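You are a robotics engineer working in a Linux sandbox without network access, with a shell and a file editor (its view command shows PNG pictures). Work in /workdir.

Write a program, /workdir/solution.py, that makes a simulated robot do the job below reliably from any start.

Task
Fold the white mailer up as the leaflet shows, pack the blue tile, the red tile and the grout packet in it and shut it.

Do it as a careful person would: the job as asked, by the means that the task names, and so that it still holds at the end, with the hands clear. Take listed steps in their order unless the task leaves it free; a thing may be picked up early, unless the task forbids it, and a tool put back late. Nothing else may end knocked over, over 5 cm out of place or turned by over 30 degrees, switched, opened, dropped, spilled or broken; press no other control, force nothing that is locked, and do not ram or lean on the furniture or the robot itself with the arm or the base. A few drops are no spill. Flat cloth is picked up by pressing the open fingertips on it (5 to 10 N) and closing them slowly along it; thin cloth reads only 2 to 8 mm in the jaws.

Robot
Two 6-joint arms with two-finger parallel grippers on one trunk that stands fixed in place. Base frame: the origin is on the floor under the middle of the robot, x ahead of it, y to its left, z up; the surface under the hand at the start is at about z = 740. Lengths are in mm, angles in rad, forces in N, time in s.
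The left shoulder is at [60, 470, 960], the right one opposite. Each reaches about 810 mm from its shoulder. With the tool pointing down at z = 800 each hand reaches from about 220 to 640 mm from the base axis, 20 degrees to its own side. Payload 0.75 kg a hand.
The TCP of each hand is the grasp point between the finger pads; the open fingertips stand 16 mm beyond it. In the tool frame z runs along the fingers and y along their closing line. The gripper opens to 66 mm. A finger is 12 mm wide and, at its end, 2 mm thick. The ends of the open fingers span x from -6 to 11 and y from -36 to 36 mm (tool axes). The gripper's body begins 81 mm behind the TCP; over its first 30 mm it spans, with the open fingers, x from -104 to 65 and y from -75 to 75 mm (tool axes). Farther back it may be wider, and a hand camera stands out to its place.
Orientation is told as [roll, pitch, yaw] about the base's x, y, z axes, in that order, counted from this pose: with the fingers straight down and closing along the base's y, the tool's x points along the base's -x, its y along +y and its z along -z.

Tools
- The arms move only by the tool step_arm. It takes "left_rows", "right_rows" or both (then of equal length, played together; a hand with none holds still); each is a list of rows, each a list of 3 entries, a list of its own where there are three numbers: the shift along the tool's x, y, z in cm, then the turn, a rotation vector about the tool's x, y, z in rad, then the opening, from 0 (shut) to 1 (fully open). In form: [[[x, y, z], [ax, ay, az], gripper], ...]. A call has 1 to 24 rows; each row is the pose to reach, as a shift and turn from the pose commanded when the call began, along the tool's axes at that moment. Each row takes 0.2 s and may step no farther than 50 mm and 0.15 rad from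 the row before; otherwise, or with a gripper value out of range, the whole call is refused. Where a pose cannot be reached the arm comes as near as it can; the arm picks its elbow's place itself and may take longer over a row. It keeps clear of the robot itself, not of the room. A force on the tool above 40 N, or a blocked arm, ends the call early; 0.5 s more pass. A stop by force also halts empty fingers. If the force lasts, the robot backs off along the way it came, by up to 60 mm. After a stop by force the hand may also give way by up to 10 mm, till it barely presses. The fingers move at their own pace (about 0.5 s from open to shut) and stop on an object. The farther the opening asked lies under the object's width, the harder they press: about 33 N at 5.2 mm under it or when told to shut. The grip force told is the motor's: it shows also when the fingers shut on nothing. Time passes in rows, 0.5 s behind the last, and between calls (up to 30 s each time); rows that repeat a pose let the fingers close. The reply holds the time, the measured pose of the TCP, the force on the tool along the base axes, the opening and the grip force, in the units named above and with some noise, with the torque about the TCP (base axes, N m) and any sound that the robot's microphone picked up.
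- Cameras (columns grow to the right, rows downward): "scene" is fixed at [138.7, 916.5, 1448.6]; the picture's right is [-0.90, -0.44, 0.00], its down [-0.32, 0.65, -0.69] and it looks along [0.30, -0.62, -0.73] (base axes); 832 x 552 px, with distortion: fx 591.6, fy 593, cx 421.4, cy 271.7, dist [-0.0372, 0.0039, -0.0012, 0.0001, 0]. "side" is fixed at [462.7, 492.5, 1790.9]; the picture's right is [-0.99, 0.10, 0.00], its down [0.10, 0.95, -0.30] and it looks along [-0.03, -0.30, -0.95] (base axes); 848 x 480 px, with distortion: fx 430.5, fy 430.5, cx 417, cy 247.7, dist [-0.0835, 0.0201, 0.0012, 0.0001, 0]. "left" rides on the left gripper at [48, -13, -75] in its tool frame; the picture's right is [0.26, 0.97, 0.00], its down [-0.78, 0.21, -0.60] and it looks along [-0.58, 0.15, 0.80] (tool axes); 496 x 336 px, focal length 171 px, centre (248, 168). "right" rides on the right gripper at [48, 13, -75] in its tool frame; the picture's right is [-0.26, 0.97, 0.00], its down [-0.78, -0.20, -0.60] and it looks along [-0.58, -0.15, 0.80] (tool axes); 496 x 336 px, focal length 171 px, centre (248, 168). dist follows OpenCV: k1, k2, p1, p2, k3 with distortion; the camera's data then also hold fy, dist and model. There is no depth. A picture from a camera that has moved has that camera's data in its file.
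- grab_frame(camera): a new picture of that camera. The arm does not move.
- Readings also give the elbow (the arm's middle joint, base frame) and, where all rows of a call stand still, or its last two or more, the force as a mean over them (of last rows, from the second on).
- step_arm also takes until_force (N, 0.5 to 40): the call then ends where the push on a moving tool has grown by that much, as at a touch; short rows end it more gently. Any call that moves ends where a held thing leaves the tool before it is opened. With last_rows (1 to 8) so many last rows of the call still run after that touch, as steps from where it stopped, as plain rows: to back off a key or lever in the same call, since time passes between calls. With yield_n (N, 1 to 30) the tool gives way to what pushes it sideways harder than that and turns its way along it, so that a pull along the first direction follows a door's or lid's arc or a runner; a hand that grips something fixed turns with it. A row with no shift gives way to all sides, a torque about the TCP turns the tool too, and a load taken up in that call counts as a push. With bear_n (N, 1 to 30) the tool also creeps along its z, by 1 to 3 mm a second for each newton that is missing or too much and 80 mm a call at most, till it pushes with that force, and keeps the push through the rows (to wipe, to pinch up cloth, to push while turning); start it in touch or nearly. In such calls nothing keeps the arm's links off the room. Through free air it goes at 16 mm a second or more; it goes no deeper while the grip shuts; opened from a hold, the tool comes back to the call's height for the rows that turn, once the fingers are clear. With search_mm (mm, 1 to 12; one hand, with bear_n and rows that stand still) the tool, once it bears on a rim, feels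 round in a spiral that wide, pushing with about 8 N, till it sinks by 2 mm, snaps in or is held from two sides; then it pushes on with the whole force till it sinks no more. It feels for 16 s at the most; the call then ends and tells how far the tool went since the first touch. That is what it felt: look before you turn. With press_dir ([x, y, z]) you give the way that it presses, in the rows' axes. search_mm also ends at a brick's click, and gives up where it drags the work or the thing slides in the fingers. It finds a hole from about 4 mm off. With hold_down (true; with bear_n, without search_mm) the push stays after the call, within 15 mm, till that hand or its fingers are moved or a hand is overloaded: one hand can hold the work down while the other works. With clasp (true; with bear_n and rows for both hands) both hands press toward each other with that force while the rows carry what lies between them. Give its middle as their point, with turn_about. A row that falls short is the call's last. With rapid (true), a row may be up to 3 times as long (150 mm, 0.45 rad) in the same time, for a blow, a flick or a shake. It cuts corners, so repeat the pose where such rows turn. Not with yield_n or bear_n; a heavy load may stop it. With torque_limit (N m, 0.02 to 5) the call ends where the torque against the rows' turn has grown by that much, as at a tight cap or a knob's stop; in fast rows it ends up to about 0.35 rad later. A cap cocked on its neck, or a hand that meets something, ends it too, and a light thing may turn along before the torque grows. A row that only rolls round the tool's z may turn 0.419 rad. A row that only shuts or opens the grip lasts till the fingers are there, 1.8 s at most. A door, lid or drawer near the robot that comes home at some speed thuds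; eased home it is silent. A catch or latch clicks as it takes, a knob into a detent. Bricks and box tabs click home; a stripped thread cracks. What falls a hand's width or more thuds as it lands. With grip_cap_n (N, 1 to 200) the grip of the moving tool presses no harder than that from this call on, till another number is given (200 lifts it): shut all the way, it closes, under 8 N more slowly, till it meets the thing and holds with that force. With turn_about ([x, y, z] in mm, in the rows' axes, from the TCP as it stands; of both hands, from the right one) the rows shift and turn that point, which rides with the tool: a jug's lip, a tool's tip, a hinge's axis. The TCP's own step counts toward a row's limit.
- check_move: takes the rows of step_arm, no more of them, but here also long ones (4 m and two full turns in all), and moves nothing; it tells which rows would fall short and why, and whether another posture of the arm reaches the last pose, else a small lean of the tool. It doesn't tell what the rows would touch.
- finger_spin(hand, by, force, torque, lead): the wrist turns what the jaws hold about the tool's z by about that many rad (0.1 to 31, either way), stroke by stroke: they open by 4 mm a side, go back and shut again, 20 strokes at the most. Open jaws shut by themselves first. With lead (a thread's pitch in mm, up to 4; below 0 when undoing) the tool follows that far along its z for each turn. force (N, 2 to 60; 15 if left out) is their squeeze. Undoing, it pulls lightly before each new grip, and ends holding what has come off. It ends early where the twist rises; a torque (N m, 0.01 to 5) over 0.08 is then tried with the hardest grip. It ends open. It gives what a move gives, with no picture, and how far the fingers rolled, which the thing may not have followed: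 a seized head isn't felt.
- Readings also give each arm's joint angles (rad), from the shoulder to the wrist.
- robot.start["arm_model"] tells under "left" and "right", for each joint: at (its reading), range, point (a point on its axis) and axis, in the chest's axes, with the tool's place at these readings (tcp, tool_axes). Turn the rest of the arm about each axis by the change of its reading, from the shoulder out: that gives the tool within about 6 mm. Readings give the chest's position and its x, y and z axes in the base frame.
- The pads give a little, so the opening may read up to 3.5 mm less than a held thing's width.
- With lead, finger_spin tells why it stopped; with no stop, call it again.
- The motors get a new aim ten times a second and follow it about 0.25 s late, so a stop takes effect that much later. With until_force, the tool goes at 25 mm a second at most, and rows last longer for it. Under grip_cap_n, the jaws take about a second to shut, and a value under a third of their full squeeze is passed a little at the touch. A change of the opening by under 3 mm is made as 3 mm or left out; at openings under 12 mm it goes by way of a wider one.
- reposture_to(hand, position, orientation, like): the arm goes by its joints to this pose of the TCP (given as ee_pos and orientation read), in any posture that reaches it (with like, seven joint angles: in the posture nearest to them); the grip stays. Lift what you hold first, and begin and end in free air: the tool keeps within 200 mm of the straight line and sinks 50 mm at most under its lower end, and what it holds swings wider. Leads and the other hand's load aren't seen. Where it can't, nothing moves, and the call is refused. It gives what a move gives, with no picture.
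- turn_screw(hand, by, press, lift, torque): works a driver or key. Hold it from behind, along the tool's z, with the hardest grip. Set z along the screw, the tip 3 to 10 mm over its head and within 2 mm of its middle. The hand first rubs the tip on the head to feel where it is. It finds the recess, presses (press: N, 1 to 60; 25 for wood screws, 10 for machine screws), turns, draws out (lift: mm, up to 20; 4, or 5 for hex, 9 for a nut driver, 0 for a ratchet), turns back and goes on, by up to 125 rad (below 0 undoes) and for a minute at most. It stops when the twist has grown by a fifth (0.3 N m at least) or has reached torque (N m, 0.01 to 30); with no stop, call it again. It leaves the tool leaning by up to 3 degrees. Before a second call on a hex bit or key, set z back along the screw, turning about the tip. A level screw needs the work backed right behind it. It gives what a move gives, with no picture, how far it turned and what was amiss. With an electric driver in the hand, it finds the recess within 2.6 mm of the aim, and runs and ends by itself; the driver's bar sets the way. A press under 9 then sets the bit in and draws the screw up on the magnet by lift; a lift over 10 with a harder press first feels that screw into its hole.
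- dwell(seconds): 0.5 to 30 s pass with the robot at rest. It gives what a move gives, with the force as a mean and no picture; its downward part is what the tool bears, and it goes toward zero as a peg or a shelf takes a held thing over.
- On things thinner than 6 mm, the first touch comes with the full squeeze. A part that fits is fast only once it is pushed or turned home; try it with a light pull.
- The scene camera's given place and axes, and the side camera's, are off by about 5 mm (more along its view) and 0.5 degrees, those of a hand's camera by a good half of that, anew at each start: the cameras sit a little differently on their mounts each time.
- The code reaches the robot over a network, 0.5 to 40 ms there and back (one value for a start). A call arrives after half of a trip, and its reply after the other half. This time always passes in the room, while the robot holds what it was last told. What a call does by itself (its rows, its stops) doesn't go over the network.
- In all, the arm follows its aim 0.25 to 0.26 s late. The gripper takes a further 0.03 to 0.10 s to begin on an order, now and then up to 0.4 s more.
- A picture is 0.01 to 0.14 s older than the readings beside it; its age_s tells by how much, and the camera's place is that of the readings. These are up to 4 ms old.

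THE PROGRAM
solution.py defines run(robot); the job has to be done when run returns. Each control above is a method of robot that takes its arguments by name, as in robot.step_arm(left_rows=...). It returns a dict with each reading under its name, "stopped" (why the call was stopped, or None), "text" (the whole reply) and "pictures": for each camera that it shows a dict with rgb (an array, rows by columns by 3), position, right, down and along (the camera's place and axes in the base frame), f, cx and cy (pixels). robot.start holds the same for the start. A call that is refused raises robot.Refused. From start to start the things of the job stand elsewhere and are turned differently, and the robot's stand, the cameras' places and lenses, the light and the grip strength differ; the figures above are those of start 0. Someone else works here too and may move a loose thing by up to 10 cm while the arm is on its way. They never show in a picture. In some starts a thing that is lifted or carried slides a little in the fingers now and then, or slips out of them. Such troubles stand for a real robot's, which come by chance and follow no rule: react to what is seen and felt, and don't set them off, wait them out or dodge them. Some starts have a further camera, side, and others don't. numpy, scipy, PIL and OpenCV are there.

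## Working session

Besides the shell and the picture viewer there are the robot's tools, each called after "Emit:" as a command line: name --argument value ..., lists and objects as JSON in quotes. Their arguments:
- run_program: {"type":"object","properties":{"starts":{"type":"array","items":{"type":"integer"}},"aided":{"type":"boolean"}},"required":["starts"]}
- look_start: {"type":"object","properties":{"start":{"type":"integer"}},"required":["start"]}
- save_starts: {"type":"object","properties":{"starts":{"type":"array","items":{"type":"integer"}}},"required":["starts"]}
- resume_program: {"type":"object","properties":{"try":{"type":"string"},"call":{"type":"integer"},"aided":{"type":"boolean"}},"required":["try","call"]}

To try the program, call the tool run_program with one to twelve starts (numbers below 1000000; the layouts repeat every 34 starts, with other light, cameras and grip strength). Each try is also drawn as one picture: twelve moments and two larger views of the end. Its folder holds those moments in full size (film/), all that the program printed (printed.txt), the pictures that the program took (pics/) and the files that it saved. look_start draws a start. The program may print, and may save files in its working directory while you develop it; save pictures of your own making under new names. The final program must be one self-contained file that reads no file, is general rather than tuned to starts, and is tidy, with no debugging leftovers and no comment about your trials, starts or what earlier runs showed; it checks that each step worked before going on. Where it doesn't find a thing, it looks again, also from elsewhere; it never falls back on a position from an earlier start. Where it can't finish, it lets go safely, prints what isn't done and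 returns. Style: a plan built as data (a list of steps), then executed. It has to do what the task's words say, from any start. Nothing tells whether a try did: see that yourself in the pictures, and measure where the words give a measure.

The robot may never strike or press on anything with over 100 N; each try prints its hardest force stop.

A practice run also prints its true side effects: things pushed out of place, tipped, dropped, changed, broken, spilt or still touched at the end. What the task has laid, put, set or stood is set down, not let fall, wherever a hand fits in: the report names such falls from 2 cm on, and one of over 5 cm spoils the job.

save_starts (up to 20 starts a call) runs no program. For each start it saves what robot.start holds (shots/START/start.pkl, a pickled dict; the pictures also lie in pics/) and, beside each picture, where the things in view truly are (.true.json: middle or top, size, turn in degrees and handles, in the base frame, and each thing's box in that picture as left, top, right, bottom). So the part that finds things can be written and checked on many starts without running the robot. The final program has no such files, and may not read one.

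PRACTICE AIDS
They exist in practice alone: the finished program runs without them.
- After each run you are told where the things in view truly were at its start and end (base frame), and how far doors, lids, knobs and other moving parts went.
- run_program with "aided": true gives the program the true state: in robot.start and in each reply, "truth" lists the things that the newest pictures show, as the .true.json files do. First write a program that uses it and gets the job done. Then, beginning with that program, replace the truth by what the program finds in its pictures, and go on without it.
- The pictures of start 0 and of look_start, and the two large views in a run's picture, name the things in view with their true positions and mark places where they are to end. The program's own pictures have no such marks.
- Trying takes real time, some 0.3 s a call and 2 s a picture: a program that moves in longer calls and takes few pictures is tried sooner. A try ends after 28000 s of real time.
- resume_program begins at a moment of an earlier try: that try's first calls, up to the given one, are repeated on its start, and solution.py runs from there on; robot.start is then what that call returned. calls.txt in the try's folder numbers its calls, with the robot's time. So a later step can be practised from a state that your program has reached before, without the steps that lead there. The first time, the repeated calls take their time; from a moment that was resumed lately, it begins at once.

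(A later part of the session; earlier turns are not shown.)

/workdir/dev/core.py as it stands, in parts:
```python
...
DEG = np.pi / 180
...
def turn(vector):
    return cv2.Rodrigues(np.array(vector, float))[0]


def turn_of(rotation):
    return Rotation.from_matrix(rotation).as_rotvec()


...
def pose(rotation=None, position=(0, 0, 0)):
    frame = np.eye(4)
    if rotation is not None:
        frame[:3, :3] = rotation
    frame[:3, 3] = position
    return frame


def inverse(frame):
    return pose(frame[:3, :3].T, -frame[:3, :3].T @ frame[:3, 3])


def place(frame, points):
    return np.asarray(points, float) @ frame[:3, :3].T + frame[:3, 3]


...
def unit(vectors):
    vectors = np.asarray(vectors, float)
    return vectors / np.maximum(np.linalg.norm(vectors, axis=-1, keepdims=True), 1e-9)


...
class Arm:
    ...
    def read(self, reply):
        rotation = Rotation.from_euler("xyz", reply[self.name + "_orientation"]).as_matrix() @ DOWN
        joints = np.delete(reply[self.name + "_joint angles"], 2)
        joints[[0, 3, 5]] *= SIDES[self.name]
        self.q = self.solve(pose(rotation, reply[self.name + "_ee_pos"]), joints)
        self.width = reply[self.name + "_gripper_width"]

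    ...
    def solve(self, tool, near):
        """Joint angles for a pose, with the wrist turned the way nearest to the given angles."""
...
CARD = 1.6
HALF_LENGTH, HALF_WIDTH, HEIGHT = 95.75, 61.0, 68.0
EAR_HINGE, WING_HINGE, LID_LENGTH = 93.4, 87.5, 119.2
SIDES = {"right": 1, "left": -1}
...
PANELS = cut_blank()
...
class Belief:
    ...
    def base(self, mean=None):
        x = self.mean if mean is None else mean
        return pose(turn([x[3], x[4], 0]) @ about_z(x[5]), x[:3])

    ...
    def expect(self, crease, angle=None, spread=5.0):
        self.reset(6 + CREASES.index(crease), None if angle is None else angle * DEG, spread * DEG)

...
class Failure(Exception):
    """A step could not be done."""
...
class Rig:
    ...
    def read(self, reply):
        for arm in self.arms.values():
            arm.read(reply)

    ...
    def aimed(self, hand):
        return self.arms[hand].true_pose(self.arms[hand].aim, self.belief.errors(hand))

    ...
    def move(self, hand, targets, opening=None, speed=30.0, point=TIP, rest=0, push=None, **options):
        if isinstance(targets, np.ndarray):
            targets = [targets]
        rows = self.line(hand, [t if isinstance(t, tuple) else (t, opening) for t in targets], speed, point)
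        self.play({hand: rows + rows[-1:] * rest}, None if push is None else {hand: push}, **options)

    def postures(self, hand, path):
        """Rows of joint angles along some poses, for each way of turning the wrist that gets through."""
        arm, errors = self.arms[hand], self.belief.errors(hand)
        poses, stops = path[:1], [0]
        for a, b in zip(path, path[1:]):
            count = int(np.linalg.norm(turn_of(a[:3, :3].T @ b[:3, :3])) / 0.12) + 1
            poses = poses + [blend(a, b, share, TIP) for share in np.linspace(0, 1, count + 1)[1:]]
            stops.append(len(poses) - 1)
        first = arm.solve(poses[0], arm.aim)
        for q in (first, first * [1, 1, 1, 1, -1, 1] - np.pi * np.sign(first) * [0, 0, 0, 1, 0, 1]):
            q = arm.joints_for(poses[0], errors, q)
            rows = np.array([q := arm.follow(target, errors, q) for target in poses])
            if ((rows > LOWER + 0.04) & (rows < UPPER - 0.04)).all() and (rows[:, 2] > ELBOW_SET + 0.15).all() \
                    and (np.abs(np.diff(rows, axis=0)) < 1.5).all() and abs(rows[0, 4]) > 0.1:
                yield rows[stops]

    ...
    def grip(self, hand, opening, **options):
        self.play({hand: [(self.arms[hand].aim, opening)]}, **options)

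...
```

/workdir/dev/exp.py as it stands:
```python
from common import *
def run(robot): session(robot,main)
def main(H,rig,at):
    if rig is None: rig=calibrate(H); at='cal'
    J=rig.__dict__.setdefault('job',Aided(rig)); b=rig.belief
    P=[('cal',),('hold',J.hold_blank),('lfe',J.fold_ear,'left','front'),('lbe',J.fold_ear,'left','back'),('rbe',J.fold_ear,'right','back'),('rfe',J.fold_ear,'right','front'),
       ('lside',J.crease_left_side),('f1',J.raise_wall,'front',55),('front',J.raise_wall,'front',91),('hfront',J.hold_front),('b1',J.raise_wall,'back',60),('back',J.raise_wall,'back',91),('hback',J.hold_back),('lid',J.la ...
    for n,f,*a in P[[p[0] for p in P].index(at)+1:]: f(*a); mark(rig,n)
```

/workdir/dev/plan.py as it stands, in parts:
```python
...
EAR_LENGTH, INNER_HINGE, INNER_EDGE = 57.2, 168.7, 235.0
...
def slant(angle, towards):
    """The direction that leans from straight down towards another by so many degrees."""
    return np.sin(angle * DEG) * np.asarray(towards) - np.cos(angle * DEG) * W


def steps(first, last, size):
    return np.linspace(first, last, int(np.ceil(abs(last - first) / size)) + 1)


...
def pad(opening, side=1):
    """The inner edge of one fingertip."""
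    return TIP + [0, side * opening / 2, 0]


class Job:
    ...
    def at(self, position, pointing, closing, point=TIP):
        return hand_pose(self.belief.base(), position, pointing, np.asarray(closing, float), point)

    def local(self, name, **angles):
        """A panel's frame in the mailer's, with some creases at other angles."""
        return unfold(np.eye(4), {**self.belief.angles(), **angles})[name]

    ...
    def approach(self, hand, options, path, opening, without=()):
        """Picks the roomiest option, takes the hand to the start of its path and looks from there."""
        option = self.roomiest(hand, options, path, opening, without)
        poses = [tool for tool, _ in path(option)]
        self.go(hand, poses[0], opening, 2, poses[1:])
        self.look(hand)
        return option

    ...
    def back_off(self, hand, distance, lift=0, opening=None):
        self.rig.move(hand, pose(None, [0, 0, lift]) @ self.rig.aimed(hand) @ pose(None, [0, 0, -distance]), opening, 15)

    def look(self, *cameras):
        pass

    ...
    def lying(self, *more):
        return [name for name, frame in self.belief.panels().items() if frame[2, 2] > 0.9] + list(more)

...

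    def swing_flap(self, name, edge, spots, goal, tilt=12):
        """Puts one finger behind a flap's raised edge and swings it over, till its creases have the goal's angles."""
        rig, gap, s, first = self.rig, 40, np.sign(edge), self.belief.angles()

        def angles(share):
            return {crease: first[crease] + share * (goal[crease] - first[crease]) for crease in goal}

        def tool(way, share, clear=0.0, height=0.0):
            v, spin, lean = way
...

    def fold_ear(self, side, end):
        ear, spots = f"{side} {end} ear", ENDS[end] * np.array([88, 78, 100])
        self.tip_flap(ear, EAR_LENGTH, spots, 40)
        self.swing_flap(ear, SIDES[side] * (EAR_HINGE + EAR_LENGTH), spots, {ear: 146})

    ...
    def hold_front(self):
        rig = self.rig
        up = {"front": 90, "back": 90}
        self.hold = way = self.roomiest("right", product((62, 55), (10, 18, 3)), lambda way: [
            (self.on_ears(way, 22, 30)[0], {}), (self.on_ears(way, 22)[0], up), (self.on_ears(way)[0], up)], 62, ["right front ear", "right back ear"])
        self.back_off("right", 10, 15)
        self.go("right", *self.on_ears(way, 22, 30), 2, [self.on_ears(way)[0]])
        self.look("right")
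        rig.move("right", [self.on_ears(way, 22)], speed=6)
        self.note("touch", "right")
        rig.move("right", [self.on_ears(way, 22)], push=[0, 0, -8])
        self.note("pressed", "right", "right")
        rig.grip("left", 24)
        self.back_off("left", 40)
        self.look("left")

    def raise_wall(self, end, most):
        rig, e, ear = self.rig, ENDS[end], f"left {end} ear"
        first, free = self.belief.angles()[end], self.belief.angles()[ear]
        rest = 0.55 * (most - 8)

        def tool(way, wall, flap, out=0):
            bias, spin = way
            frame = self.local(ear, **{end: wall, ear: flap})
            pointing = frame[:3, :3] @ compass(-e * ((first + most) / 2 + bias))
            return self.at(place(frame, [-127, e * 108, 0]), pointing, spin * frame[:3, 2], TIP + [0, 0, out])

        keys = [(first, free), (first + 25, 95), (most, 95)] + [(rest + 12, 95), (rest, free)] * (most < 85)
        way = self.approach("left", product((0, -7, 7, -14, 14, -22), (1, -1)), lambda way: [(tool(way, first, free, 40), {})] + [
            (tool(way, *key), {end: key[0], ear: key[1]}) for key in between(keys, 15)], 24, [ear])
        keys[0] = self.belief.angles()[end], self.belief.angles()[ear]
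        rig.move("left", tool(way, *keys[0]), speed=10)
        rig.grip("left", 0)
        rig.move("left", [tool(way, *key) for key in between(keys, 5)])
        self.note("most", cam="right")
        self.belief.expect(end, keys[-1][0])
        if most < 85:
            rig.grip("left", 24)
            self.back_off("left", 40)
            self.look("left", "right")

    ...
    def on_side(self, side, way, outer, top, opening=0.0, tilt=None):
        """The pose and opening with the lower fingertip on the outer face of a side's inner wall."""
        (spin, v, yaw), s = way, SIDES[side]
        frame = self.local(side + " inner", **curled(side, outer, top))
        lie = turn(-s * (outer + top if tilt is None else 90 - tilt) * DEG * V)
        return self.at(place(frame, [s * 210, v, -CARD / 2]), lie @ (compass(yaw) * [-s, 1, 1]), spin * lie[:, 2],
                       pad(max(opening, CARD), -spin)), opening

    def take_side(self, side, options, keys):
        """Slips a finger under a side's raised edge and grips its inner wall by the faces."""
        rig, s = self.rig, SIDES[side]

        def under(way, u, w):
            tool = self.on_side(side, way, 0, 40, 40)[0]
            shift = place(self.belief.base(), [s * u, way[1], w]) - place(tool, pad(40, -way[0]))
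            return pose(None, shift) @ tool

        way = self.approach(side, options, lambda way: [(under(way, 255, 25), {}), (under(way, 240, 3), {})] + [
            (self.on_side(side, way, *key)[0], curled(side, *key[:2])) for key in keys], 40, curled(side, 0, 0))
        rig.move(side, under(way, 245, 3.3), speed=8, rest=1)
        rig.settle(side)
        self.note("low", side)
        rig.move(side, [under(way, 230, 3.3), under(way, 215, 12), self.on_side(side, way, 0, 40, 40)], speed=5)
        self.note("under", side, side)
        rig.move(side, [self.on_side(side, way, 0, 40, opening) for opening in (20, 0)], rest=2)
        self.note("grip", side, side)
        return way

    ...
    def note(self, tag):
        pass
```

View /workdir/start0/pics/000_scene.png

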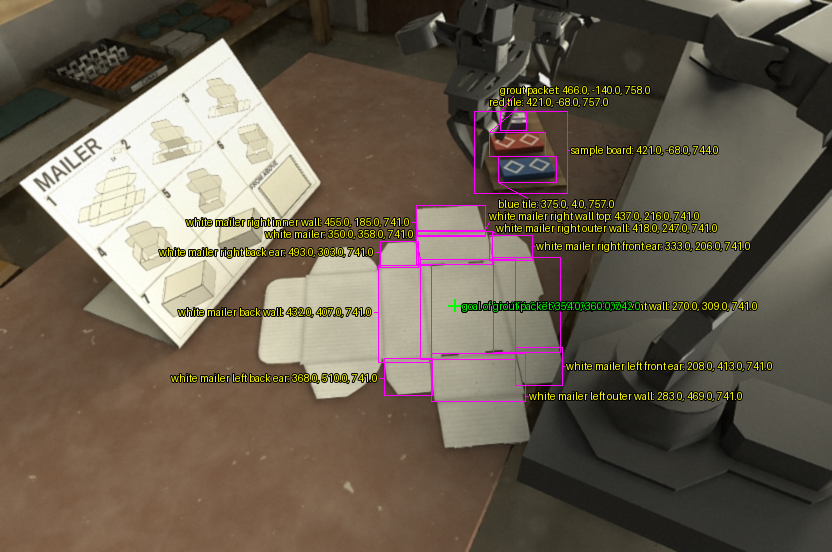

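```bash
cd /workdir/dev; python3 - <<'E'
import re
s=open('plan.py').read()
a=s.index('    def swing_flap('); b=s.index('    def fold_ear(')
s=s[:a]+'''    def swing_flap(self, name, length, spots, most, stay=False, tilt=12):
        """Puts one finger behind a flap's raised edge and swings it over; unless it is to stay, lets it spring back."""
        rig, gap, first = self.rig, 40, self.belief.angles()[name]
        hinge, axis = (np.r_[v, 0] for v in PANELS[name][1:3])
        out, rest = unit(hinge), 0.55 * (most - 8)

        def tool(way, angle, clear=0.0, height=0.0):
            spot, spin, lean = way
            lie = turn(max(angle, 84 - tilt) * DEG * axis) @ out
            bite = np.interp(angle, [60, 90], [min(length * np.sin(first * DEG) - 1.7, 12), 12])
            tip = place(self.local(name, **{name: angle}), hinge + length * out + spot * abs(axis) - CARD / 2 * W) \\
                + (clear - np.interp(angle, [25, 70], [3, 0])) * out + height * W - bite * lie
            return self.at(tip, turn(lean * DEG * np.interp(angle, [30, 60], [0, 1]) * abs(out)) @ slant(tilt, -out),
                           spin * out, pad(gap, spin))

        way = self.approach("left", product(spots, (1, -1), (0, 20)), lambda way: [(tool(way, first, 9, 40), {})] + [
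            (tool(way, angle), {name: angle}) for angle in steps(first, most, 30)], gap, self.lying(name))
        first = self.belief.angles()[name]
        rig.move("left", [tool(way, first, 9)] + [tool(way, angle) for angle in steps(first, 48, 6)], speed=8)
        rig.move("left", [tool(way, angle) for angle in steps(48, most, 8)])
        self.note("most")
        self.belief.expect(name, most if stay else rest)
        if not stay:
            rig.move("left", [tool(way, angle) for angle in steps(most, rest - 6, 8)]
                     + [tool(way, rest - 6, 8), tool(way, rest - 6, 8, 35)], speed=15)
        self.look("left")
        if self.belief.angles()[name] < rest / 2:
            raise Failure(f"the {name} did not come up")

'''+s[b:]
s=s.replace("self.swing_flap(ear, SIDES[side] * (EAR_HINGE + EAR_LENGTH), spots, {ear: 146})","self.swing_flap(ear, EAR_LENGTH, spots, 146)")
s=s.replace('''        rig.grip("left", 24)
        self.back_off("left", 40)
        self.look("left")

    def raise_wall''','''        rig.move("left", pose(None, -8 * self.belief.base()[:3, 1]) @ rig.aimed("left"), speed=8)
        self.back_off("left", 40)
        self.look("left")

    def raise_wall''')
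s=s.replace("keys = [(first, free), (first + 25, 95), (most, 95)] + [(rest + 12, 95), (rest, free)] * (most < 85)",
"keys = [(first, free), (most, free), (rest, free)] if most < 85 else [(first, free), (first + 25, 95), (most, 95)]")
open('plan.py','w').write(s)
s=open('core.py').read()
s=s.replace('''            count = int(np.linalg.norm(turn_of(a[:3, :3].T @ b[:3, :3])) / 0.12) + 1
''','''            count = int(max(np.linalg.norm(turn_of(a[:3, :3].T @ b[:3, :3])) / 0.12,
                            np.linalg.norm(a[:3, 3] - b[:3, 3]) / 15)) + 1
''').replace("(np.abs(np.diff(rows, axis=0)) < 1.5).all()","(np.abs(np.diff(rows, axis=0)) < 0.8).all()")
open('core.py','w').write(s)
s=open('exp.py').read()
s=s.replace("('lside',J.crease_left_side),('f1',J.raise_wall,'front',55),('front',J.raise_wall,'front',91),('hfront',J.hold_front),('b1',J.raise_wall,'back',60),",
"('f1',J.raise_wall,'front',55),('b1',J.raise_wall,'back',70),('lside',J.crease_left_side),('front',J.swing_flap,'front',HEIGHT,(-35,-55),91,True),('hfront',J.hold_front),")
open('exp.py','w').write(s)
E
W=-10 python3 dry.py 5 26 rfe 2>&1 | grep -v "no posture" | cut -c1-170 | tail -70; grep -E "chose|MARK" /tmp/dry/log.txt
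```

```text
call 104
(-7, -1) [16. 15. 34. 34. 34. 20. 34. 34.] [  91. -129.    1.] [  50. -183.   73.]
(-14, 1) [32. -3. 34. 34. 34. 32. 34. 34.] [  91. -129.    1.] [-36. 179.  88.]
(-14, -1) [28. 23. 35. 35. 35.  3. 35. 35.] [-108.   98.   56.] [-117.  -28.  -85.]
(-22, 1) [51. 13. 35. 35. 35. 20. 35. 35.] [  91. -129.    1.] [-26. 178.  95.]
(-22, -1) [39. 36. 36. 36. 15. -0. 17. 36.] [-108.   87.   56.] [-95. -26. -93.]
(-7, -1) [60. 33. 33. 33. 33. 33. 13. 32. 33. 33.] [-108.  -65.   64.] [ 80. -22. -63.]
(-14, -1) [60. 34. 34. 34. 34. 33.  1. 28. 33. 34.] [-108.  -63.   63.] [ 69. -21. -69.]
  ! raise_wall:239 left gap 49 body 59 jump 0.65 [-0.4  0.3  1.  -0.7 -0.3 -0.4] [-0.2  1.   2.4  0.3  1.7  0.6]
(0, 1) [53. 20.  9.] [-108.   35.   48.] [-32. -66. -54.]
(-10, 1) [54. 20. 12.] [-107.  -42.   46.] [ 35. -68. -53.]
(-1, 0, 0) [41. 19. 30. 47. 60. 60. 60. 60. 60. 60. 60. 60.] [  91. -122.   30.] [ 125. -214.  252.]
(-1, 0, 15) [40. 18. 29. 46. 60. 60. 60. 60. 60. 60. 60. 60.] [  91. -122.   30.] [ 182. -214.  212.]
(-35, 1, 0) [39. 21. 34. 43. 44.] [ 91. 117.  39.] [ 129. -212.   44.]
(62, 10) [27. 11.  4.] [148.  61. 150.] [-42. -68. -76.]
(62, 18) [24.  7.  8.] [ 91. -61.  69.] [  1.  60. -18.]
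(62, 3) [30. 13.  2.] [148.  61. 150.] [-42. -63. -79.]
(55, 10) [27. 11. -3.] [148.  61. 150.] [-32. -69. -82.]
(55, 18) [24.  6. -0.] [148.  61. 160.] [-33. -80. -84.]
(55, 3) [30. 12. -5.] [148.  61. 150.] [-31. -64. -84.]
(-7, -1) [19. -0. -1. -2. -2. -2. -2.] [-84.  58. 196.] [-108.  -10.  -87.]
(-14, -1) [40. 15. 14. 12. 12. 11.  2.] [-165.  -56.  106.] [ 19.  82. -79.]
(-22, -1) [31. 15. 19. 25. 16.  7. -1.] [-102.  -27.   63.] [ 24.  16. -35.]
  ! raise_wall:239 left gap 60 body 65 jump 0.42 [-0.6  0.3  1.4 -0.2  0.4 -2.6] [-0.2  0.7  2.4  2.   1.3  0.1]
(-30, 180, 42) [16.  3.  7. 12. 17.] [-20.  58. 188.] [-14. -10.  -0.]
(-30, 180, 55) [20.  6. 10. 13. 17.] [-41.  58. 188.] [-17.  11.   4.]
(-30, 0, 42) [20.  7. 11. 15. 18.] [-20.  58. 188.] [20. 10. -0.]
(-30, 0, 55) [22. 11. 13. 15. 18.] [-20.  58. 188.] [23. 10.  4.]
(-30, 90, 42) [17.  4.  8. 13. 18.] [-20.  58. 188.] [-7. 17. -0.]
(-30, 90, 55) [21.  7. 10. 14. 18.] [-20.  58. 188.] [-7. 20.  4.]
(-30, 270, 42) [17.  4.  8. 13. 18.] [-41.  58. 188.] [ -8. -17.  -0.]
(-30, 270, 55) [21.  7. 10. 14. 18.] [-41.  58. 188.] [ -8. -20.   4.]
(1, 0, 24) [60. 60. 60. 48. 45. 32. 13.  6.] [-91. -60.  69.] [-31.   1. -55.]
(1, -15, 24) [56. 55. 59. 37. 34. 20.  0. -4.] [-75. -60.  60.] [-21.  16. -40.]
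(-1, 0, 0) [60. 60. 59. 19. 14.  8.  6. -5.] [-88. 113. 124.] [-110.   -6.  -90.]
(-1, 0, 12) [60. 60. 60. 38. 33. 36. 30. 22.] [-91. -60.  69.] [ 51.  -1. -46.]
dry ok t=370
104 chose 15 (-7, -1)
111 MARK f1 t=236 real 3
111 chose 13 (-7, -1)
119 MARK b1 t=252 real 5
119 chose 12 (-10, 1)
128 chose 19 (-1, 0, 0)
141 MARK lside t=285 real 7
141 chose 21 (-35, 1, 0)
145 MARK front t=298 real 8
145 chose 7 (62, 18)
152 MARK hfront t=307 real 12
152 chose 2 (-14, -1)
158 MARK back t=321 real 14
165 MARK hback t=327 real 14
165 chose 11 (-30, 0, 55)
170 MARK lid t=343 real 18
170 chose 22 (-1, 0, 12)
190 MARK lroll t=370 real 21
```

Emit:
resume_program --try "026_start5" --call 104 --aided true

```text
start 5: the program ran to its end; ended at 319 s after 63 calls; force stops 0; side effects: sample box right front ear is still touched; picture: runs/039_start5/film.png
truly, at the start (base frame, mm): white mailer middle [388.0, 224.0, 741.0], turned -92.0 degrees; blue tile middle [483.0, -228.0, 757.0], turned -29.0 degrees; white mailer inside top [392.0, 223.0, 742.0], turned -92.0 degrees; red tile middle [528.0, -156.0, 757.0], turned -29.0 degrees; grout packet middle [572.0, -84.0, 758.0], turned -34.0 degrees; sample board middle [528.0, -156.0, 744.0], turned -31.0 degrees; white mailer right inner wall middle [380.0, 22.0, 741.0], turned to 0.0 degrees (shut 90.0, open 0.0); white mailer right front ear middle [290.0, 106.0, 741.0], turned to -0.0 degrees (shut 90.0, open 0.0); white mailer front wall middle [293.0, 227.0, 741.0], turned to 0.0 degrees (shut 90.0, open 0.0); white mailer right outer wall middle [383.0, 94.0, 741.0], turned to 0.0 degrees (shut 90.0, open 0.0); white mailer right wall top middle [381.0, 57.0, 741.0], turned to 0.0 degrees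 (shut 90.0, open 0.0); white mailer right back ear middle [477.0, 99.0, 741.0], turned to 0.0 degrees (shut 90.0, open 0.0); white mailer back wall middle [483.0, 220.0, 741.0], turned to -0.0 degrees (shut 90.0, open 0.0); white mailer left front ear middle [299.0, 348.0, 741.0], turned to -0.0 degrees (shut 90.0, open 0.0); white mailer left outer wall middle [392.0, 353.0, 741.0], turned to -0.0 degrees (shut 90.0, open 0.0); white mailer left wall top middle [394.0, 390.0, 741.0], turned to 0.0 degrees (shut 90.0, open 0.0)
truly, at the end (base frame, mm): white mailer middle [423.0, 229.0, 741.0], turned -109.0 degrees; blue tile middle [483.0, -228.0, 757.0], turned -29.0 degrees; white mailer inside top [427.0, 228.0, 742.0], turned -109.0 degrees; red tile middle [528.0, -156.0, 757.0], turned -29.0 degrees; grout packet middle [572.0, -84.0, 758.0], turned -34.0 degrees; white mailer right outer wall middle [380.0, 106.0, 741.0], turned to 0.1 degrees (shut 90.0, open 0.0); white mailer right back ear middle [468.0, 106.0, 777.0], turned to 73.8 degrees (shut 90.0, open 0.0); white mailer right front ear middle [324.0, 156.0, 782.0], turned to 72.0 degrees (shut 90.0, open 0.0); white mailer right wall top middle [368.0, 72.0, 741.0], turned to -0.0 degrees (shut 90.0, open 0.0); white mailer front wall middle [341.0, 258.0, 763.0], turned to 39.9 degrees (shut 90.0, open 0.0); white mailer left front ear middle [392.0, 347.0, 782.0], turned to 75.0 degrees (shut 90.0, open 0.0); white mailer right inner wall middle [356.0, 38.0, 741.0], turned to -0.1 degrees (shut 90.0, open 0.0); white mailer back wall middle [511.0, 198.0, 752.0], turned to 19.4 degrees (shut 90.0, open 0.0); white mailer left outer wall middle [464.0, 343.0, 764.0], turned to 41.9 degrees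 (shut 90.0, open 0.0); white mailer right lid wing middle [558.0, 61.0, 783.0], turned to 0.3 degrees (shut 90.0, open 0.0); white mailer left wall top middle [473.0, 369.0, 788.0], turned to 1.0 degrees (shut 90.0, open 0.0)
truly, parts that move: white mailer right inner wall turns from 90 (shut) to 0 (open) degrees: 0 at the start, -0.1 to 0.4 on the way, -0.1 at the end; white mailer right front ear turns from 90 (shut) to 0 (open) degrees: -0 at the start, -0 to 74.5 on the way, 72 at the end; white mailer front wall turns from 90 (shut) to 0 (open) degrees: 0 at the start, 0 to 86.5 on the way, 39.9 at the end; white mailer right outer wall turns from 90 (shut) to 0 (open) degrees: 0 at the start, -0.1 to 3.7 on the way, 0.1 at the end; white mailer right wall top turns from 90 (shut) to 0 (open) degrees: 0 at the start, -0.3 to 0.4 on the way, -0 at the end; white mailer right back ear turns from 90 (shut) to 0 (open) degrees: 0 at the start, 0 to 74 on the way, 73.8 at the end; white mailer back wall turns from 90 (shut) to 0 (open) degrees: -0 at the start, -0 to 54.4 on the way, 19.4 at the end; white mailer left front ear turns from 90 (shut) to 0 (open) degrees: -0 at the start, -0 to 91.5 on the way, 75 at the end
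```

```bash
cd /workdir; N=110 ./last 6 .5 | cut -c1-170
```

```text
13:37
104 resumed 026_start5 rfe 0.2
104 chose 15 (-7, -1)
106 look (249/261) | T 389 224 741 -93 t0 rfe=74 rbe=74 lfe=75
110 most at [-101.9  -89.9   50.1] miss [-0.3  0.7  0.4] g 0.8 F [ 2  8 -5] | T 389 224 742 -93 t0 F=25 rfe=74 rbe=74 lfe=75 lbe=75
114 look (359/377) | T 389 224 741 -93 t0 F=22 rfe=74 rbe=74 lfe=75 lbe=75
114 MARK f1 t=238 real 20
114 chose 15 (-7, -1)
116 look (165/174) | T 389 224 741 -93 t0 rfe=74 rbe=74 lbe=75
121 most at [-102.2   83.2   55.4] miss [ 0.1 -1.4 -1.4] g 0.8 F [-1 -6  1] | T 390 224 741 -93 t0 B=33 rfe=74 rbe=74 lbe=75
125 look (275/289) | T 390 224 741 -93 t0 B=21 rfe=74 rbe=74 lbe=75
125 MARK b1 t=255 real 43
125 chose 19 (0, 1)
127 look (95/101) | T 390 224 741 -93 t0 rfe=74 rbe=74 lfe=75 lbe=75
130 felt 739.80 741.76 at [-204.3   -0.8    2.2] miss [-0.2  0.8 -2.1] g 65.9 F [ -1 -12  16] | T 390 224 741 -93 t0 rfe=74 rbe=74 lfe=75 lbe=75
132 nipped 739.80 741.63 at [-203.9   -0.5    0.7] miss [-0.6  0.5 -1.1] g 60.8 F [ 0  3 14] | T 390 224 741 -93 t0 rfe=74 rbe=74 lfe=75 lbe=75
134 tipped at [-199.4   -0.1   18.7] miss [ 0.1  0.1 -1.2] g 59.7 F [-2 -6  5] | T 390 224 741 -93 t0 rfe=74 rbe=74 lr=1 li=11 lfe=75 lbe=75
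136 look (69/69) | T 390 224 741 -93 t0 rfe=74 rbe=74 lr=-1 li=6 lfe=75 lbe=75
136 chose 19 (-1, 0, 0)
138 look (178/187) | T 390 224 741 -93 t0 rfe=74 rbe=74 lr=-1 li=6 lfe=75 lbe=75
142 low at [-230.8    0.1   19.5] miss [-1.3 -0.1 -0.9] g 39.8 F [-4  6 -7] | T 390 224 741 -93 t0 rfe=74 rbe=74 lr=-1 li=6 lfe=75 lbe=75
144 under at [-189.4   -0.    43.3] miss [1.7 0.  0.5] g 39.8 F [-2  7 -7] | T 390 223 745 -93 t3 ro=3 rfe=74 rbe=74 lo=6 lr=4 li=12 lfe=75 lbe=75
146 grip at [-189.4   -0.1   29.4] miss [-10.6   0.1  -0.4] g 0.8 F [ 8 -7  3] | T 390 224 743 -93 t1 ro=1 rfe=74 rbe=74 lo=5 lr=10 li=23 lfe=75 lbe=75
152 look (364/375) | T 389 224 741 -93 t0 rfe=74 rbe=74 lo=48 lr=1 li=9 lfe=75 lbe=75
152 MARK lside t=295 real 94
152 chose 20 (-55, 1, 0)
155 look (103/110) | T 389 224 741 -93 t0 F=21 rfe=74 rbe=74 lo=48 lr=1 li=9 lfe=75 lbe=75
157 most at [-54.7 -44.5  59.8] miss [-0.3  3.2  1.2] g 40.2 F [-5 -8  3] | T 390 224 741 -93 t0 F=86 rfe=74 rbe=74 lo=43 lr=1 li=9 lfe=83 lbe=75
158 look (127/141) | T 390 224 741 -93 t0 F=86 rfe=74 rbe=74 lo=43 lr=1 li=9 lfe=83 lbe=75
158 MARK front t=308 real 109
158 chose 7 (62, 18)
161 look (70/224) | T 430 221 746 -104 t4 F=41 B=20 rfe=74 rbe=74 lo=42 lr=1 li=9 lfe=75
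162 touch at [77.7  8.8 81.6] miss [-1.2 -3.3 -0.3] g 60.1 F [ 9 -2  5] | T 430 221 741 -104 t0 F=40 B=20 rfe=74 rbe=74 lo=42 lr=1 li=9 lfe=75
164 pressed at [83.3 14.  64.4] miss [-6.9 -8.5 16.9] g 60.1 F [0 1 2] | T 427 224 741 -106 t0 F=40 B=20 rfe=74 rbe=74 lo=42 lr=1 li=9 lfe=75
167 look (148/157) | T 423 229 741 -109 t0 F=40 B=19 rfe=72 rbe=74 lo=42 lr=1 lfe=75
167 MARK hfront t=319 real 120
167 chose 0 None
  File " roomiest:84 < approach:92 < raise_wall:234 < main:8 Failure('the left hand has no room to work')
```

```bash
cd /workdir/dev; python3 - <<'E'
s=open('plan.py').read()
s=s.replace('''        if not stay:
            rig.move("left", [tool(way, angle) for angle in steps(most, rest - 6, 8)]''','''        if stay:
            tip = place(inverse(self.belief.base()) @ rig.aimed("left"), pad(gap, way[1]))
            for opening in (14, 0):
                rig.move("left", self.at(tip, slant(6, out), way[1] * out, pad(opening, way[1])), opening, 8, rest=1)
            self.note("gripped", cam="left")
        else:
            rig.move("left", [tool(way, angle) for angle in steps(most, rest - 6, 8)]''')
s=s.replace('''        rig.move(side, [self.on_side(side, way, 0, 40, opening) for opening in (20, 0)], rest=2)
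''','''        rig.move(side, [self.on_side(side, way, 0, 40, opening) for opening in (30, 22, 14)]
                 + [(self.on_side(side, way, 0, 40)[0], 14)])
        rig.grip(side, 0)
''')
open('plan.py','w').write(s)
E
sed -i "s/(-35,-55),91,True/(-35,-55),94,True/" exp.py; python3 dry.py 5 39 lside | cut -c1-170
```

```text
call 152
  ! swing_flap:183 left gap -inf body 137 jump 6.19 [-0.6  0.2  2.  -3.  -0.8  0.8] [-0.6  0.3  2.2  3.2 -0.5  1.1]
  File " play:713 < checked:34 < move:752 < swing_flap:183 < main:8 Failure('the left arm cannot reach that far')
```

Emit:
resume_program --try "039_start5" --call 152 --aided true

```text
start 5: the program ran to its end; ended at 309 s after 5 calls; force stops 0; side effects: sample box front is still touched; sample box right inner is still touched; picture: runs/040_start5/film.png
truly, at the start (base frame, mm): white mailer middle [388.0, 224.0, 741.0], turned -92.0 degrees; blue tile middle [483.0, -228.0, 757.0], turned -29.0 degrees; white mailer inside top [392.0, 223.0, 742.0], turned -92.0 degrees; red tile middle [528.0, -156.0, 757.0], turned -29.0 degrees; grout packet middle [572.0, -84.0, 758.0], turned -34.0 degrees; sample board middle [528.0, -156.0, 744.0], turned -31.0 degrees; white mailer right inner wall middle [380.0, 22.0, 741.0], turned to 0.0 degrees (shut 90.0, open 0.0); white mailer right front ear middle [290.0, 106.0, 741.0], turned to -0.0 degrees (shut 90.0, open 0.0); white mailer front wall middle [293.0, 227.0, 741.0], turned to 0.0 degrees (shut 90.0, open 0.0); white mailer right outer wall middle [383.0, 94.0, 741.0], turned to 0.0 degrees (shut 90.0, open 0.0); white mailer right wall top middle [381.0, 57.0, 741.0], turned to 0.0 degrees (shut 90.0, open 0.0); white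 mailer right back ear middle [477.0, 99.0, 741.0], turned to 0.0 degrees (shut 90.0, open 0.0); white mailer back wall middle [483.0, 220.0, 741.0], turned to -0.0 degrees (shut 90.0, open 0.0); white mailer left front ear middle [299.0, 348.0, 741.0], turned to -0.0 degrees (shut 90.0, open 0.0); white mailer left outer wall middle [392.0, 353.0, 741.0], turned to -0.0 degrees (shut 90.0, open 0.0); white mailer left wall top middle [394.0, 390.0, 741.0], turned to 0.0 degrees (shut 90.0, open 0.0)
truly, at the end (base frame, mm): white mailer middle [391.0, 224.0, 741.0], turned -93.0 degrees; blue tile middle [483.0, -228.0, 757.0], turned -29.0 degrees; white mailer inside top [395.0, 224.0, 742.0], turned -93.0 degrees; red tile middle [528.0, -156.0, 757.0], turned -29.0 degrees; grout packet middle [572.0, -84.0, 758.0], turned -34.0 degrees; white mailer right inner wall middle [380.0, 22.0, 741.0], turned to 0.3 degrees (shut 90.0, open 0.0); white mailer right wall top middle [382.0, 58.0, 741.0], turned to -0.3 degrees (shut 90.0, open 0.0); white mailer left front ear middle [361.0, 322.0, 775.0], turned to 84.6 degrees (shut 90.0, open 0.0); white mailer front wall middle [328.0, 227.0, 775.0], turned to 87.7 degrees (shut 90.0, open 0.0); white mailer right outer wall middle [384.0, 94.0, 741.0], turned to 0.0 degrees (shut 90.0, open 0.0); white mailer left outer wall middle [397.0, 345.0, 764.0], turned to 42.6 degrees (shut 90.0, open 0.0); white mailer left wall top middle [398.0, 371.0, 789.0], turned to 1.2 degrees (shut 90.0, open 0.0); white mailer right front ear middle [349.0, 125.0, 774.0], turned to 73.9 degrees (shut 90.0, open 0.0); white mailer left inner wall middle [400.0, 393.0, 817.0], turned to 9.1 degrees (shut 90.0, open 0.0); white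 mailer right back ear middle [468.0, 119.0, 777.0], turned to 73.8 degrees (shut 90.0, open 0.0); white mailer left back ear middle [478.0, 320.0, 777.0], turned to 75.0 degrees (shut 90.0, open 0.0)
truly, parts that move: white mailer right inner wall turns from 90 (shut) to 0 (open) degrees: 0 at the start, 0 to 0.4 on the way, 0.3 at the end; white mailer right front ear turns from 90 (shut) to 0 (open) degrees: -0 at the start, -0 to 74.1 on the way, 73.9 at the end; white mailer front wall turns from 90 (shut) to 0 (open) degrees: 0 at the start, 0 to 87.7 on the way, 87.7 at the end; white mailer right outer wall turns from 90 (shut) to 0 (open) degrees: 0 at the start, -0.1 to 3.7 on the way, 0 at the end; white mailer right wall top turns from 90 (shut) to 0 (open) degrees: 0 at the start, -0.3 to 0.4 on the way, -0.3 at the end; white mailer right back ear turns from 90 (shut) to 0 (open) degrees: 0 at the start, 0 to 74 on the way, 73.8 at the end; white mailer back wall turns from 90 (shut) to 0 (open) degrees: -0 at the start, -0 to 54.4 on the way, 20.9 at the end; white mailer left front ear turns from 90 (shut) to 0 (open) degrees: -0 at the start, -0 to 91.5 on the way, 84.6 at the end
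```

```bash
cd /workdir; N=110 ./last 6 .5 | cut -c1-170
```

```text
13:40
152 resumed 039_start5 lside 0.6
152 chose 20 (-55, 1, 0)
155 look (104/109) | T 389 224 741 -93 t0 F=21 rfe=74 rbe=74 lo=48 lr=1 li=9 lfe=75 lbe=75
157 most at [-54.6 -41.9  59.6] miss [-0.4  3.6  1.3] g 40.2 F [-5 -9  2] | T 391 224 741 -93 t0 F=88 rfe=74 rbe=74 lo=43 lr=1 li=9 lfe=85 lbe=75
  File " play:713 < move:752 < swing_flap:183 < main:8 Failure('the left arm cannot reach that far')
```

```bash
cd /workdir/dev; python3 - <<'E'
s=open('core.py').read()
s=s.replace('''        first = arm.solve(poses[0], arm.aim)
        for q in (first, first * [1, 1, 1, 1, -1, 1] - np.pi * np.sign(first) * [0, 0, 0, 1, 0, 1]):
''','''        first = arm.solve(poses[0], arm.aim)
        for q in sorted((first, first * [1, 1, 1, 1, -1, 1] - np.pi * np.sign(first) * [0, 0, 0, 1, 0, 1]),
                        key=lambda q: abs(q[3]) > 2.1):
''')
open('core.py','w').write(s)
E
python3 dry.py 5 39 lside | cut -c1-170
```

```text
call 152
  ! raise_wall:244 left gap 60 body 66 jump 0.42 [-0.6  0.3  1.  -0.2  0.4 -2.6] [-0.2  0.9  2.4  2.   1.7  0. ]
dry ok t=381
```

Emit:
resume_program --try "039_start5" --call 152 --aided true

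```text
start 5: the program ran to its end; ended at 327 s after 20 calls; force stops 0; side effects: sample box right front ear is still touched; picture: runs/041_start5/film.png
truly, at the start (base frame, mm): white mailer middle [388.0, 224.0, 741.0], turned -92.0 degrees; blue tile middle [483.0, -228.0, 757.0], turned -29.0 degrees; white mailer inside top [392.0, 223.0, 742.0], turned -92.0 degrees; red tile middle [528.0, -156.0, 757.0], turned -29.0 degrees; grout packet middle [572.0, -84.0, 758.0], turned -34.0 degrees; sample board middle [528.0, -156.0, 744.0], turned -31.0 degrees; white mailer right inner wall middle [380.0, 22.0, 741.0], turned to 0.0 degrees (shut 90.0, open 0.0); white mailer right front ear middle [290.0, 106.0, 741.0], turned to -0.0 degrees (shut 90.0, open 0.0); white mailer front wall middle [293.0, 227.0, 741.0], turned to 0.0 degrees (shut 90.0, open 0.0); white mailer right outer wall middle [383.0, 94.0, 741.0], turned to 0.0 degrees (shut 90.0, open 0.0); white mailer right wall top middle [381.0, 57.0, 741.0], turned to 0.0 degrees (shut 90.0, open 0.0); white mailer right back ear middle [477.0, 99.0, 741.0], turned to 0.0 degrees (shut 90.0, open 0.0); white mailer back wall middle [483.0, 220.0, 741.0], turned to -0.0 degrees (shut 90.0, open 0.0); white mailer left front ear middle [299.0, 348.0, 741.0], turned to -0.0 degrees (shut 90.0, open 0.0); white mailer left outer wall middle [392.0, 353.0, 741.0], turned to -0.0 degrees (shut 90.0, open 0.0); white mailer left wall top middle [394.0, 390.0, 741.0], turned to 0.0 degrees (shut 90.0, open 0.0)
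truly, at the end (base frame, mm): white mailer middle [444.0, 190.0, 759.0], turned -129.0 degrees; blue tile middle [483.0, -228.0, 757.0], turned -29.0 degrees; white mailer inside top [447.0, 187.0, 760.0], turned -129.0 degrees; red tile middle [528.0, -156.0, 757.0], turned -29.0 degrees; grout packet middle [572.0, -84.0, 758.0], turned -34.0 degrees; white mailer left wall top middle [547.0, 315.0, 793.0], turned to 0.6 degrees (shut 90.0, open 0.0); white mailer left inner wall middle [569.0, 341.0, 807.0], turned to 8.3 degrees (shut 90.0, open 0.0); white mailer left front ear middle [474.0, 309.0, 814.0], turned to 19.0 degrees (shut 90.0, open 0.0); white mailer right front ear middle [351.0, 131.0, 772.0], turned to 75.9 degrees (shut 90.0, open 0.0); white mailer left outer wall middle [525.0, 288.0, 785.0], turned to 2.1 degrees (shut 90.0, open 0.0); white mailer front wall middle [392.0, 224.0, 792.0], turned to 89.2 degrees (shut 90.0, open 0.0); white mailer right outer wall middle [363.0, 91.0, 741.0], turned to 11.0 degrees (shut 90.0, open 0.0); white mailer right back ear middle [440.0, 55.0, 775.0], turned to 73.5 degrees (shut 90.0, open 0.0); white mailer right wall top middle [340.0, 63.0, 741.0], turned to 0.6 degrees (shut 90.0, open 0.0); white mailer left back ear middle [566.0, 208.0, 814.0], turned to 74.9 degrees (shut 90.0, open 0.0); white mailer back wall middle [514.0, 129.0, 771.0], turned to 20.1 degrees (shut 90.0, open 0.0)
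truly, parts that move: white mailer right inner wall turns from 90 (shut) to 0 (open) degrees: 0 at the start, 0 to 1.6 on the way, 0.5 at the end; white mailer right front ear turns from 90 (shut) to 0 (open) degrees: -0 at the start, -0 to 77.7 on the way, 75.9 at the end; white mailer front wall turns from 90 (shut) to 0 (open) degrees: 0 at the start, 0 to 91.7 on the way, 89.2 at the end; white mailer right outer wall turns from 90 (shut) to 0 (open) degrees: 0 at the start, -3 to 15.8 on the way, 11 at the end; white mailer right wall top turns from 90 (shut) to 0 (open) degrees: 0 at the start, -0.3 to 1 on the way, 0.6 at the end; white mailer right back ear turns from 90 (shut) to 0 (open) degrees: 0 at the start, 0 to 73.8 on the way, 73.5 at the end; white mailer back wall turns from 90 (shut) to 0 (open) degrees: -0 at the start, -0 to 20.1 on the way, 20.1 at the end; white mailer left front ear turns from 90 (shut) to 0 (open) degrees: -0 at the start, -0 to 88.6 on the way, 19 at the end
```

```bash
cd /workdir; N=110 ./last 6 .5 | cut -c1-170
```

```text
13:44
152 resumed 039_start5 lside 0.6
152 chose 20 (-55, 1, 0)
155 look (103/112) | T 389 224 741 -93 t0 F=21 rfe=74 rbe=74 lo=48 lr=1 li=9 lfe=75 lbe=75
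157 most at [-54.9 -41.9  59.7] miss [-0.1  3.6  1.2] g 40.2 F [-5 -9  2] | T 390 224 741 -93 t0 F=89 rfe=74 rbe=74 lo=43 lr=1 li=9 lfe=86 lbe=75
160 gripped at [-55.3 -56.   56.8] miss [ 0.3 -1.9 -0.1] g 1.6 F [ 6 10 -4] | T 392 224 744 -93 t0 F=91 ro=-3 rr=1 ri=2 rfe=74 rbe=74 lo=42 lr=1 li=9 lfe=88 lbe=75
161 look (90/108) | T 392 224 744 -93 t0 F=91 ro=-3 rr=1 ri=2 rfe=74 rbe=74 lo=42 lr=1 li=9 lfe=88 lbe=75
161 MARK front t=312 real 21
161 chose 7 (62, 18)
164 look (155/214) | T 389 225 743 -93 t1 F=92 ro=-1 rr=1 rfe=74 rbe=74 lo=42 lr=1 li=9 lfe=89 lbe=75
165 touch at [76.8  8.  85.8] miss [-0.3 -2.4 -4.6] g 59.7 F [ 8 -5  7] | T 389 225 742 -93 t1 F=92 rr=1 rfe=76 rbe=74 lo=42 lr=1 li=9 lfe=89 lbe=75
167 pressed at [77.5  7.9 81.4] miss [-1.1 -2.4 -0.1] g 59.3 F [ 2 -1 14] | T 390 226 742 -93 t1 F=92 B=20 ro=1 rr=1 rfe=77 rbe=74 lo=42 lr=1 li=9 lfe=89
170 look (19/141) | T 389 240 767 -94 t16 F=89 B=20 ro=16 rr=1 rfe=78 rbe=74 lo=42 lr=1 li=9 lfe=86
170 MARK hfront t=322 real 39
170 chose 6 (-7, -1)
172 look (49/116) | T 444 190 759 -129 t11 F=89 B=20 ro=11 rr=1 rfe=76 rbe=74 lo=2 lr=1 li=8 lfe=19 lbe=75
  File " play:713 < move:752 < raise_wall:242 < main:8 Failure('the left arm cannot reach that far')
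```

```bash
cd /workdir/dev; python3 - <<'E'
s=open('plan.py').read()
s=s.replace('''        rig.move("left", pose(None, -8 * self.belief.base()[:3, 1]) @ rig.aimed("left"), speed=8)
''','''        rig.grip("left", 24)
''')
open('plan.py','w').write(s)
E
python3 dry.py 5 41 front | cut -c1-170
```

```text
call 161
  ! raise_wall:244 left gap 60 body 66 jump 0.43 [-0.6  0.3  1.  -0.2  0.4 -2.6] [-0.2  1.   2.4  2.   1.7  0. ]
dry ok t=383
```

Emit:
resume_program --try "041_start5" --call 161 --aided true

```text
start 5: the program ran to its end; ended at 386 s after 48 calls; force stops 0; side effects: sample box right back ear is still touched; sample box left side is still touched; sample box left inner is still touched; picture: runs/042_start5/film.png
truly, at the start (base frame, mm): white mailer middle [388.0, 224.0, 741.0], turned -92.0 degrees; blue tile middle [483.0, -228.0, 757.0], turned -29.0 degrees; white mailer inside top [392.0, 223.0, 742.0], turned -92.0 degrees; red tile middle [528.0, -156.0, 757.0], turned -29.0 degrees; grout packet middle [572.0, -84.0, 758.0], turned -34.0 degrees; sample board middle [528.0, -156.0, 744.0], turned -31.0 degrees; white mailer right inner wall middle [380.0, 22.0, 741.0], turned to 0.0 degrees (shut 90.0, open 0.0); white mailer right front ear middle [290.0, 106.0, 741.0], turned to -0.0 degrees (shut 90.0, open 0.0); white mailer front wall middle [293.0, 227.0, 741.0], turned to 0.0 degrees (shut 90.0, open 0.0); white mailer right outer wall middle [383.0, 94.0, 741.0], turned to 0.0 degrees (shut 90.0, open 0.0); white mailer right wall top middle [381.0, 57.0, 741.0], turned to 0.0 degrees (shut 90.0, open 0.0); white mailer right back ear middle [477.0, 99.0, 741.0], turned to 0.0 degrees (shut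 90.0, open 0.0); white mailer back wall middle [483.0, 220.0, 741.0], turned to -0.0 degrees (shut 90.0, open 0.0); white mailer left front ear middle [299.0, 348.0, 741.0], turned to -0.0 degrees (shut 90.0, open 0.0); white mailer left outer wall middle [392.0, 353.0, 741.0], turned to -0.0 degrees (shut 90.0, open 0.0); white mailer left wall top middle [394.0, 390.0, 741.0], turned to 0.0 degrees (shut 90.0, open 0.0)
truly, at the end (base frame, mm): white mailer middle [390.0, 225.0, 741.0], turned -93.0 degrees; blue tile middle [483.0, -228.0, 757.0], turned -29.0 degrees; white mailer inside top [394.0, 225.0, 742.0], turned -93.0 degrees; red tile middle [528.0, -156.0, 757.0], turned -29.0 degrees; grout packet middle [572.0, -84.0, 758.0], turned -34.0 degrees; white mailer left inner wall middle [395.0, 308.0, 776.0], turned to 67.4 degrees (shut 90.0, open 0.0); white mailer left outer wall middle [395.0, 321.0, 775.0], turned to 89.4 degrees (shut 90.0, open 0.0); white mailer left wall top middle [395.0, 319.0, 809.0], turned to 98.3 degrees (shut 90.0, open 0.0); white mailer left back ear middle [429.0, 317.0, 773.0], turned to 89.5 degrees (shut 90.0, open 0.0); white mailer left front ear middle [359.0, 321.0, 775.0], turned to 89.5 degrees (shut 90.0, open 0.0); white mailer right back ear middle [420.0, 139.0, 773.0], turned to 110.0 degrees (shut 90.0, open 0.0); white mailer right front ear middle [349.0, 135.0, 775.0], turned to 91.5 degrees (shut 90.0, open 0.0); white mailer right outer wall middle [383.0, 95.0, 742.0], turned to 1.1 degrees (shut 90.0, open 0.0); white mailer back wall middle [451.0, 222.0, 775.0], turned to 90.2 degrees (shut 90.0, open 0.0); white mailer right lid wing middle [485.0, 106.0, 854.0], turned to 0.3 degrees (shut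 90.0, open 0.0); white mailer front wall middle [327.0, 229.0, 775.0], turned to 86.2 degrees (shut 90.0, open 0.0)
truly, parts that move: white mailer right inner wall turns from 90 (shut) to 0 (open) degrees: 0 at the start, 0 to 1.6 on the way, 0.5 at the end; white mailer right front ear turns from 90 (shut) to 0 (open) degrees: -0 at the start, -0 to 97.8 on the way, 91.5 at the end; white mailer front wall turns from 90 (shut) to 0 (open) degrees: 0 at the start, 0 to 91.7 on the way, 86.2 at the end; white mailer right outer wall turns from 90 (shut) to 0 (open) degrees: 0 at the start, -3 to 1.1 on the way, 1.1 at the end; white mailer right wall top turns from 90 (shut) to 0 (open) degrees: 0 at the start, -0.3 to 1 on the way, 0.6 at the end; white mailer right back ear turns from 90 (shut) to 0 (open) degrees: 0 at the start, 0 to 110 on the way, 110 at the end; white mailer back wall turns from 90 (shut) to 0 (open) degrees: -0 at the start, -0 to 91.1 on the way, 90.2 at the end; white mailer left front ear turns from 90 (shut) to 0 (open) degrees: -0 at the start, -0 to 90 on the way, 89.5 at the end
```

```bash
cd /workdir; N=110 ./last 6 .5 | cut -c1-170
```

```text
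13:52
161 resumed 041_start5 front 0.8
161 chose 7 (62, 18)
164 look (151/215) | T 389 225 743 -93 t1 F=92 ro=-1 rr=1 rfe=74 rbe=74 lo=42 lr=1 li=9 lfe=89 lbe=75
165 touch at [76.4  8.  85.9] miss [ 0.1 -2.4 -4.6] g 60.1 F [ 9 -4  6] | T 389 225 742 -93 t1 F=92 rr=1 rfe=76 rbe=74 lo=42 lr=1 li=9 lfe=89 lbe=75
167 pressed at [77.5  7.9 81.4] miss [-1.1 -2.3 -0.1] g 58.9 F [ 1  0 13] | T 390 226 742 -93 t1 F=92 B=20 ro=1 rr=1 rfe=76 rbe=74 lo=42 lr=1 li=9 lfe=89
170 look (112/147) | T 390 226 742 -93 t1 F=92 B=20 ro=1 rr=1 rfe=76 rbe=74 lo=42 lr=1 li=9 lfe=89
170 MARK hfront t=322 real 14
170 chose 7 (-7, -1)
172 look (141/170) | T 390 226 742 -93 t1 F=92 ro=1 rr=1 rfe=76 rbe=74 lo=42 lr=1 li=9 lbe=75
176 most at [-91.   26.1  46.3] miss [0.6 0.6 0.9] g 0.8 F [0 2 4] | T 389 226 741 -93 t0 B=91 rfe=75 rbe=74 lo=42 lr=1 li=9 lfe=89 lbe=95
176 MARK back t=335 real 30
179 both at [75.6 10.2 64.4] miss [ 0.5 -1.5 -0.7] g 59.3 F [ 1 -2 20] | T 389 226 741 -93 t0 B=91 rfe=79 rbe=81 lo=42 lr=1 li=9 lfe=89 lbe=95
181 in at [66.4 11.4 63.4] miss [-2.3 -2.7  0.3] g 59.7 F [11 -6 26] | T 389 226 741 -93 t0 B=91 rfe=96 rbe=106 lo=42 lr=1 li=9 lfe=88 lbe=95
185 look (328/383) | T 389 226 741 -93 t0 B=91 rfe=96 rbe=106 lo=42 lr=1 li=9 lfe=88 lbe=88
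185 MARK hback t=341 real 41
185 chose 11 (-30, 0, 55)
188 look (100/104) | T 389 226 741 -93 t0 F=91 B=91 T=-1 rr=1 rfe=97 rbe=108
193 look (494/556) | T 389 226 741 -93 t0 F=91 B=91 L=-43 T=-1 rr=1 rfe=97 rbe=108
193 MARK lid t=358 real 64
193 chose 22 (-1, 0, 12)
196 look (137/183) | T 389 226 741 -93 t0 F=91 B=91 L=-43 rr=1 rfe=97 rbe=109 lo=42 lr=1 li=9
198 [42. 10.] at [-179.9    0.4   74.6] miss [-0.2 -0.  -0. ] g 0.0 F [-4  6 -6] | T 389 226 741 -93 t0 F=91 B=91 rr=1 rfe=97 rbe=109 lo=42 lr=1 li=9 lbe=88
200 [70 28] at [-125.8    2.    97.4] miss [ 0.5  0.2 -0.5] g 25.0 F [-3  8 -5] | T 389 226 741 -93 t0 B=91 rfe=98 rbe=109 lo=77 lr=1 li=9 lfe=89 lbe=89
202 [88 52] at [-85.1   3.1  86.3] miss [ 4.4 -0.2 -1.4] g 37.8 F [-3  1  5] | T 389 226 741 -93 t0 B=91 rfe=98 rbe=109 lo=90 lr=18 li=25 lfe=90 lbe=90
204 [90 56] at [-82.8   4.5  79.6] miss [ 2.8 -0.9 -1.8] g 49.9 F [-3  1  5] | T 389 226 741 -93 t0 B=91 rfe=98 rbe=109 lo=90 lr=27 li=26 lfe=90 lbe=90
206 [90 90] at [-77.2   1.6  62.2] miss [1.2 0.6 0.2] g 49.9 F [-2  0 -5] | T 389 226 741 -93 t0 B=91 rfe=98 rbe=109 lo=90 lr=63 li=27 lfe=90 lbe=90
208 [ 90 135] at [-78.    1.6  37.9] miss [-0.2 -1.  -1.1] g 38.2 F [-1 -5  2] | T 389 226 741 -93 t0 F=91 B=91 rfe=98 rbe=109 lo=90 lr=102 li=31 lfe=90 lbe=90
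  > 209 stopped in row 7 (left hand): the held thing left the tool; the commanded pose is now the measured one
  File " play:744 < move:752 < roll_side:345 < main:8 Slip('stopped in row 7 (left hand): the held thing left the tool; the commanded pose is now the measured one')
```

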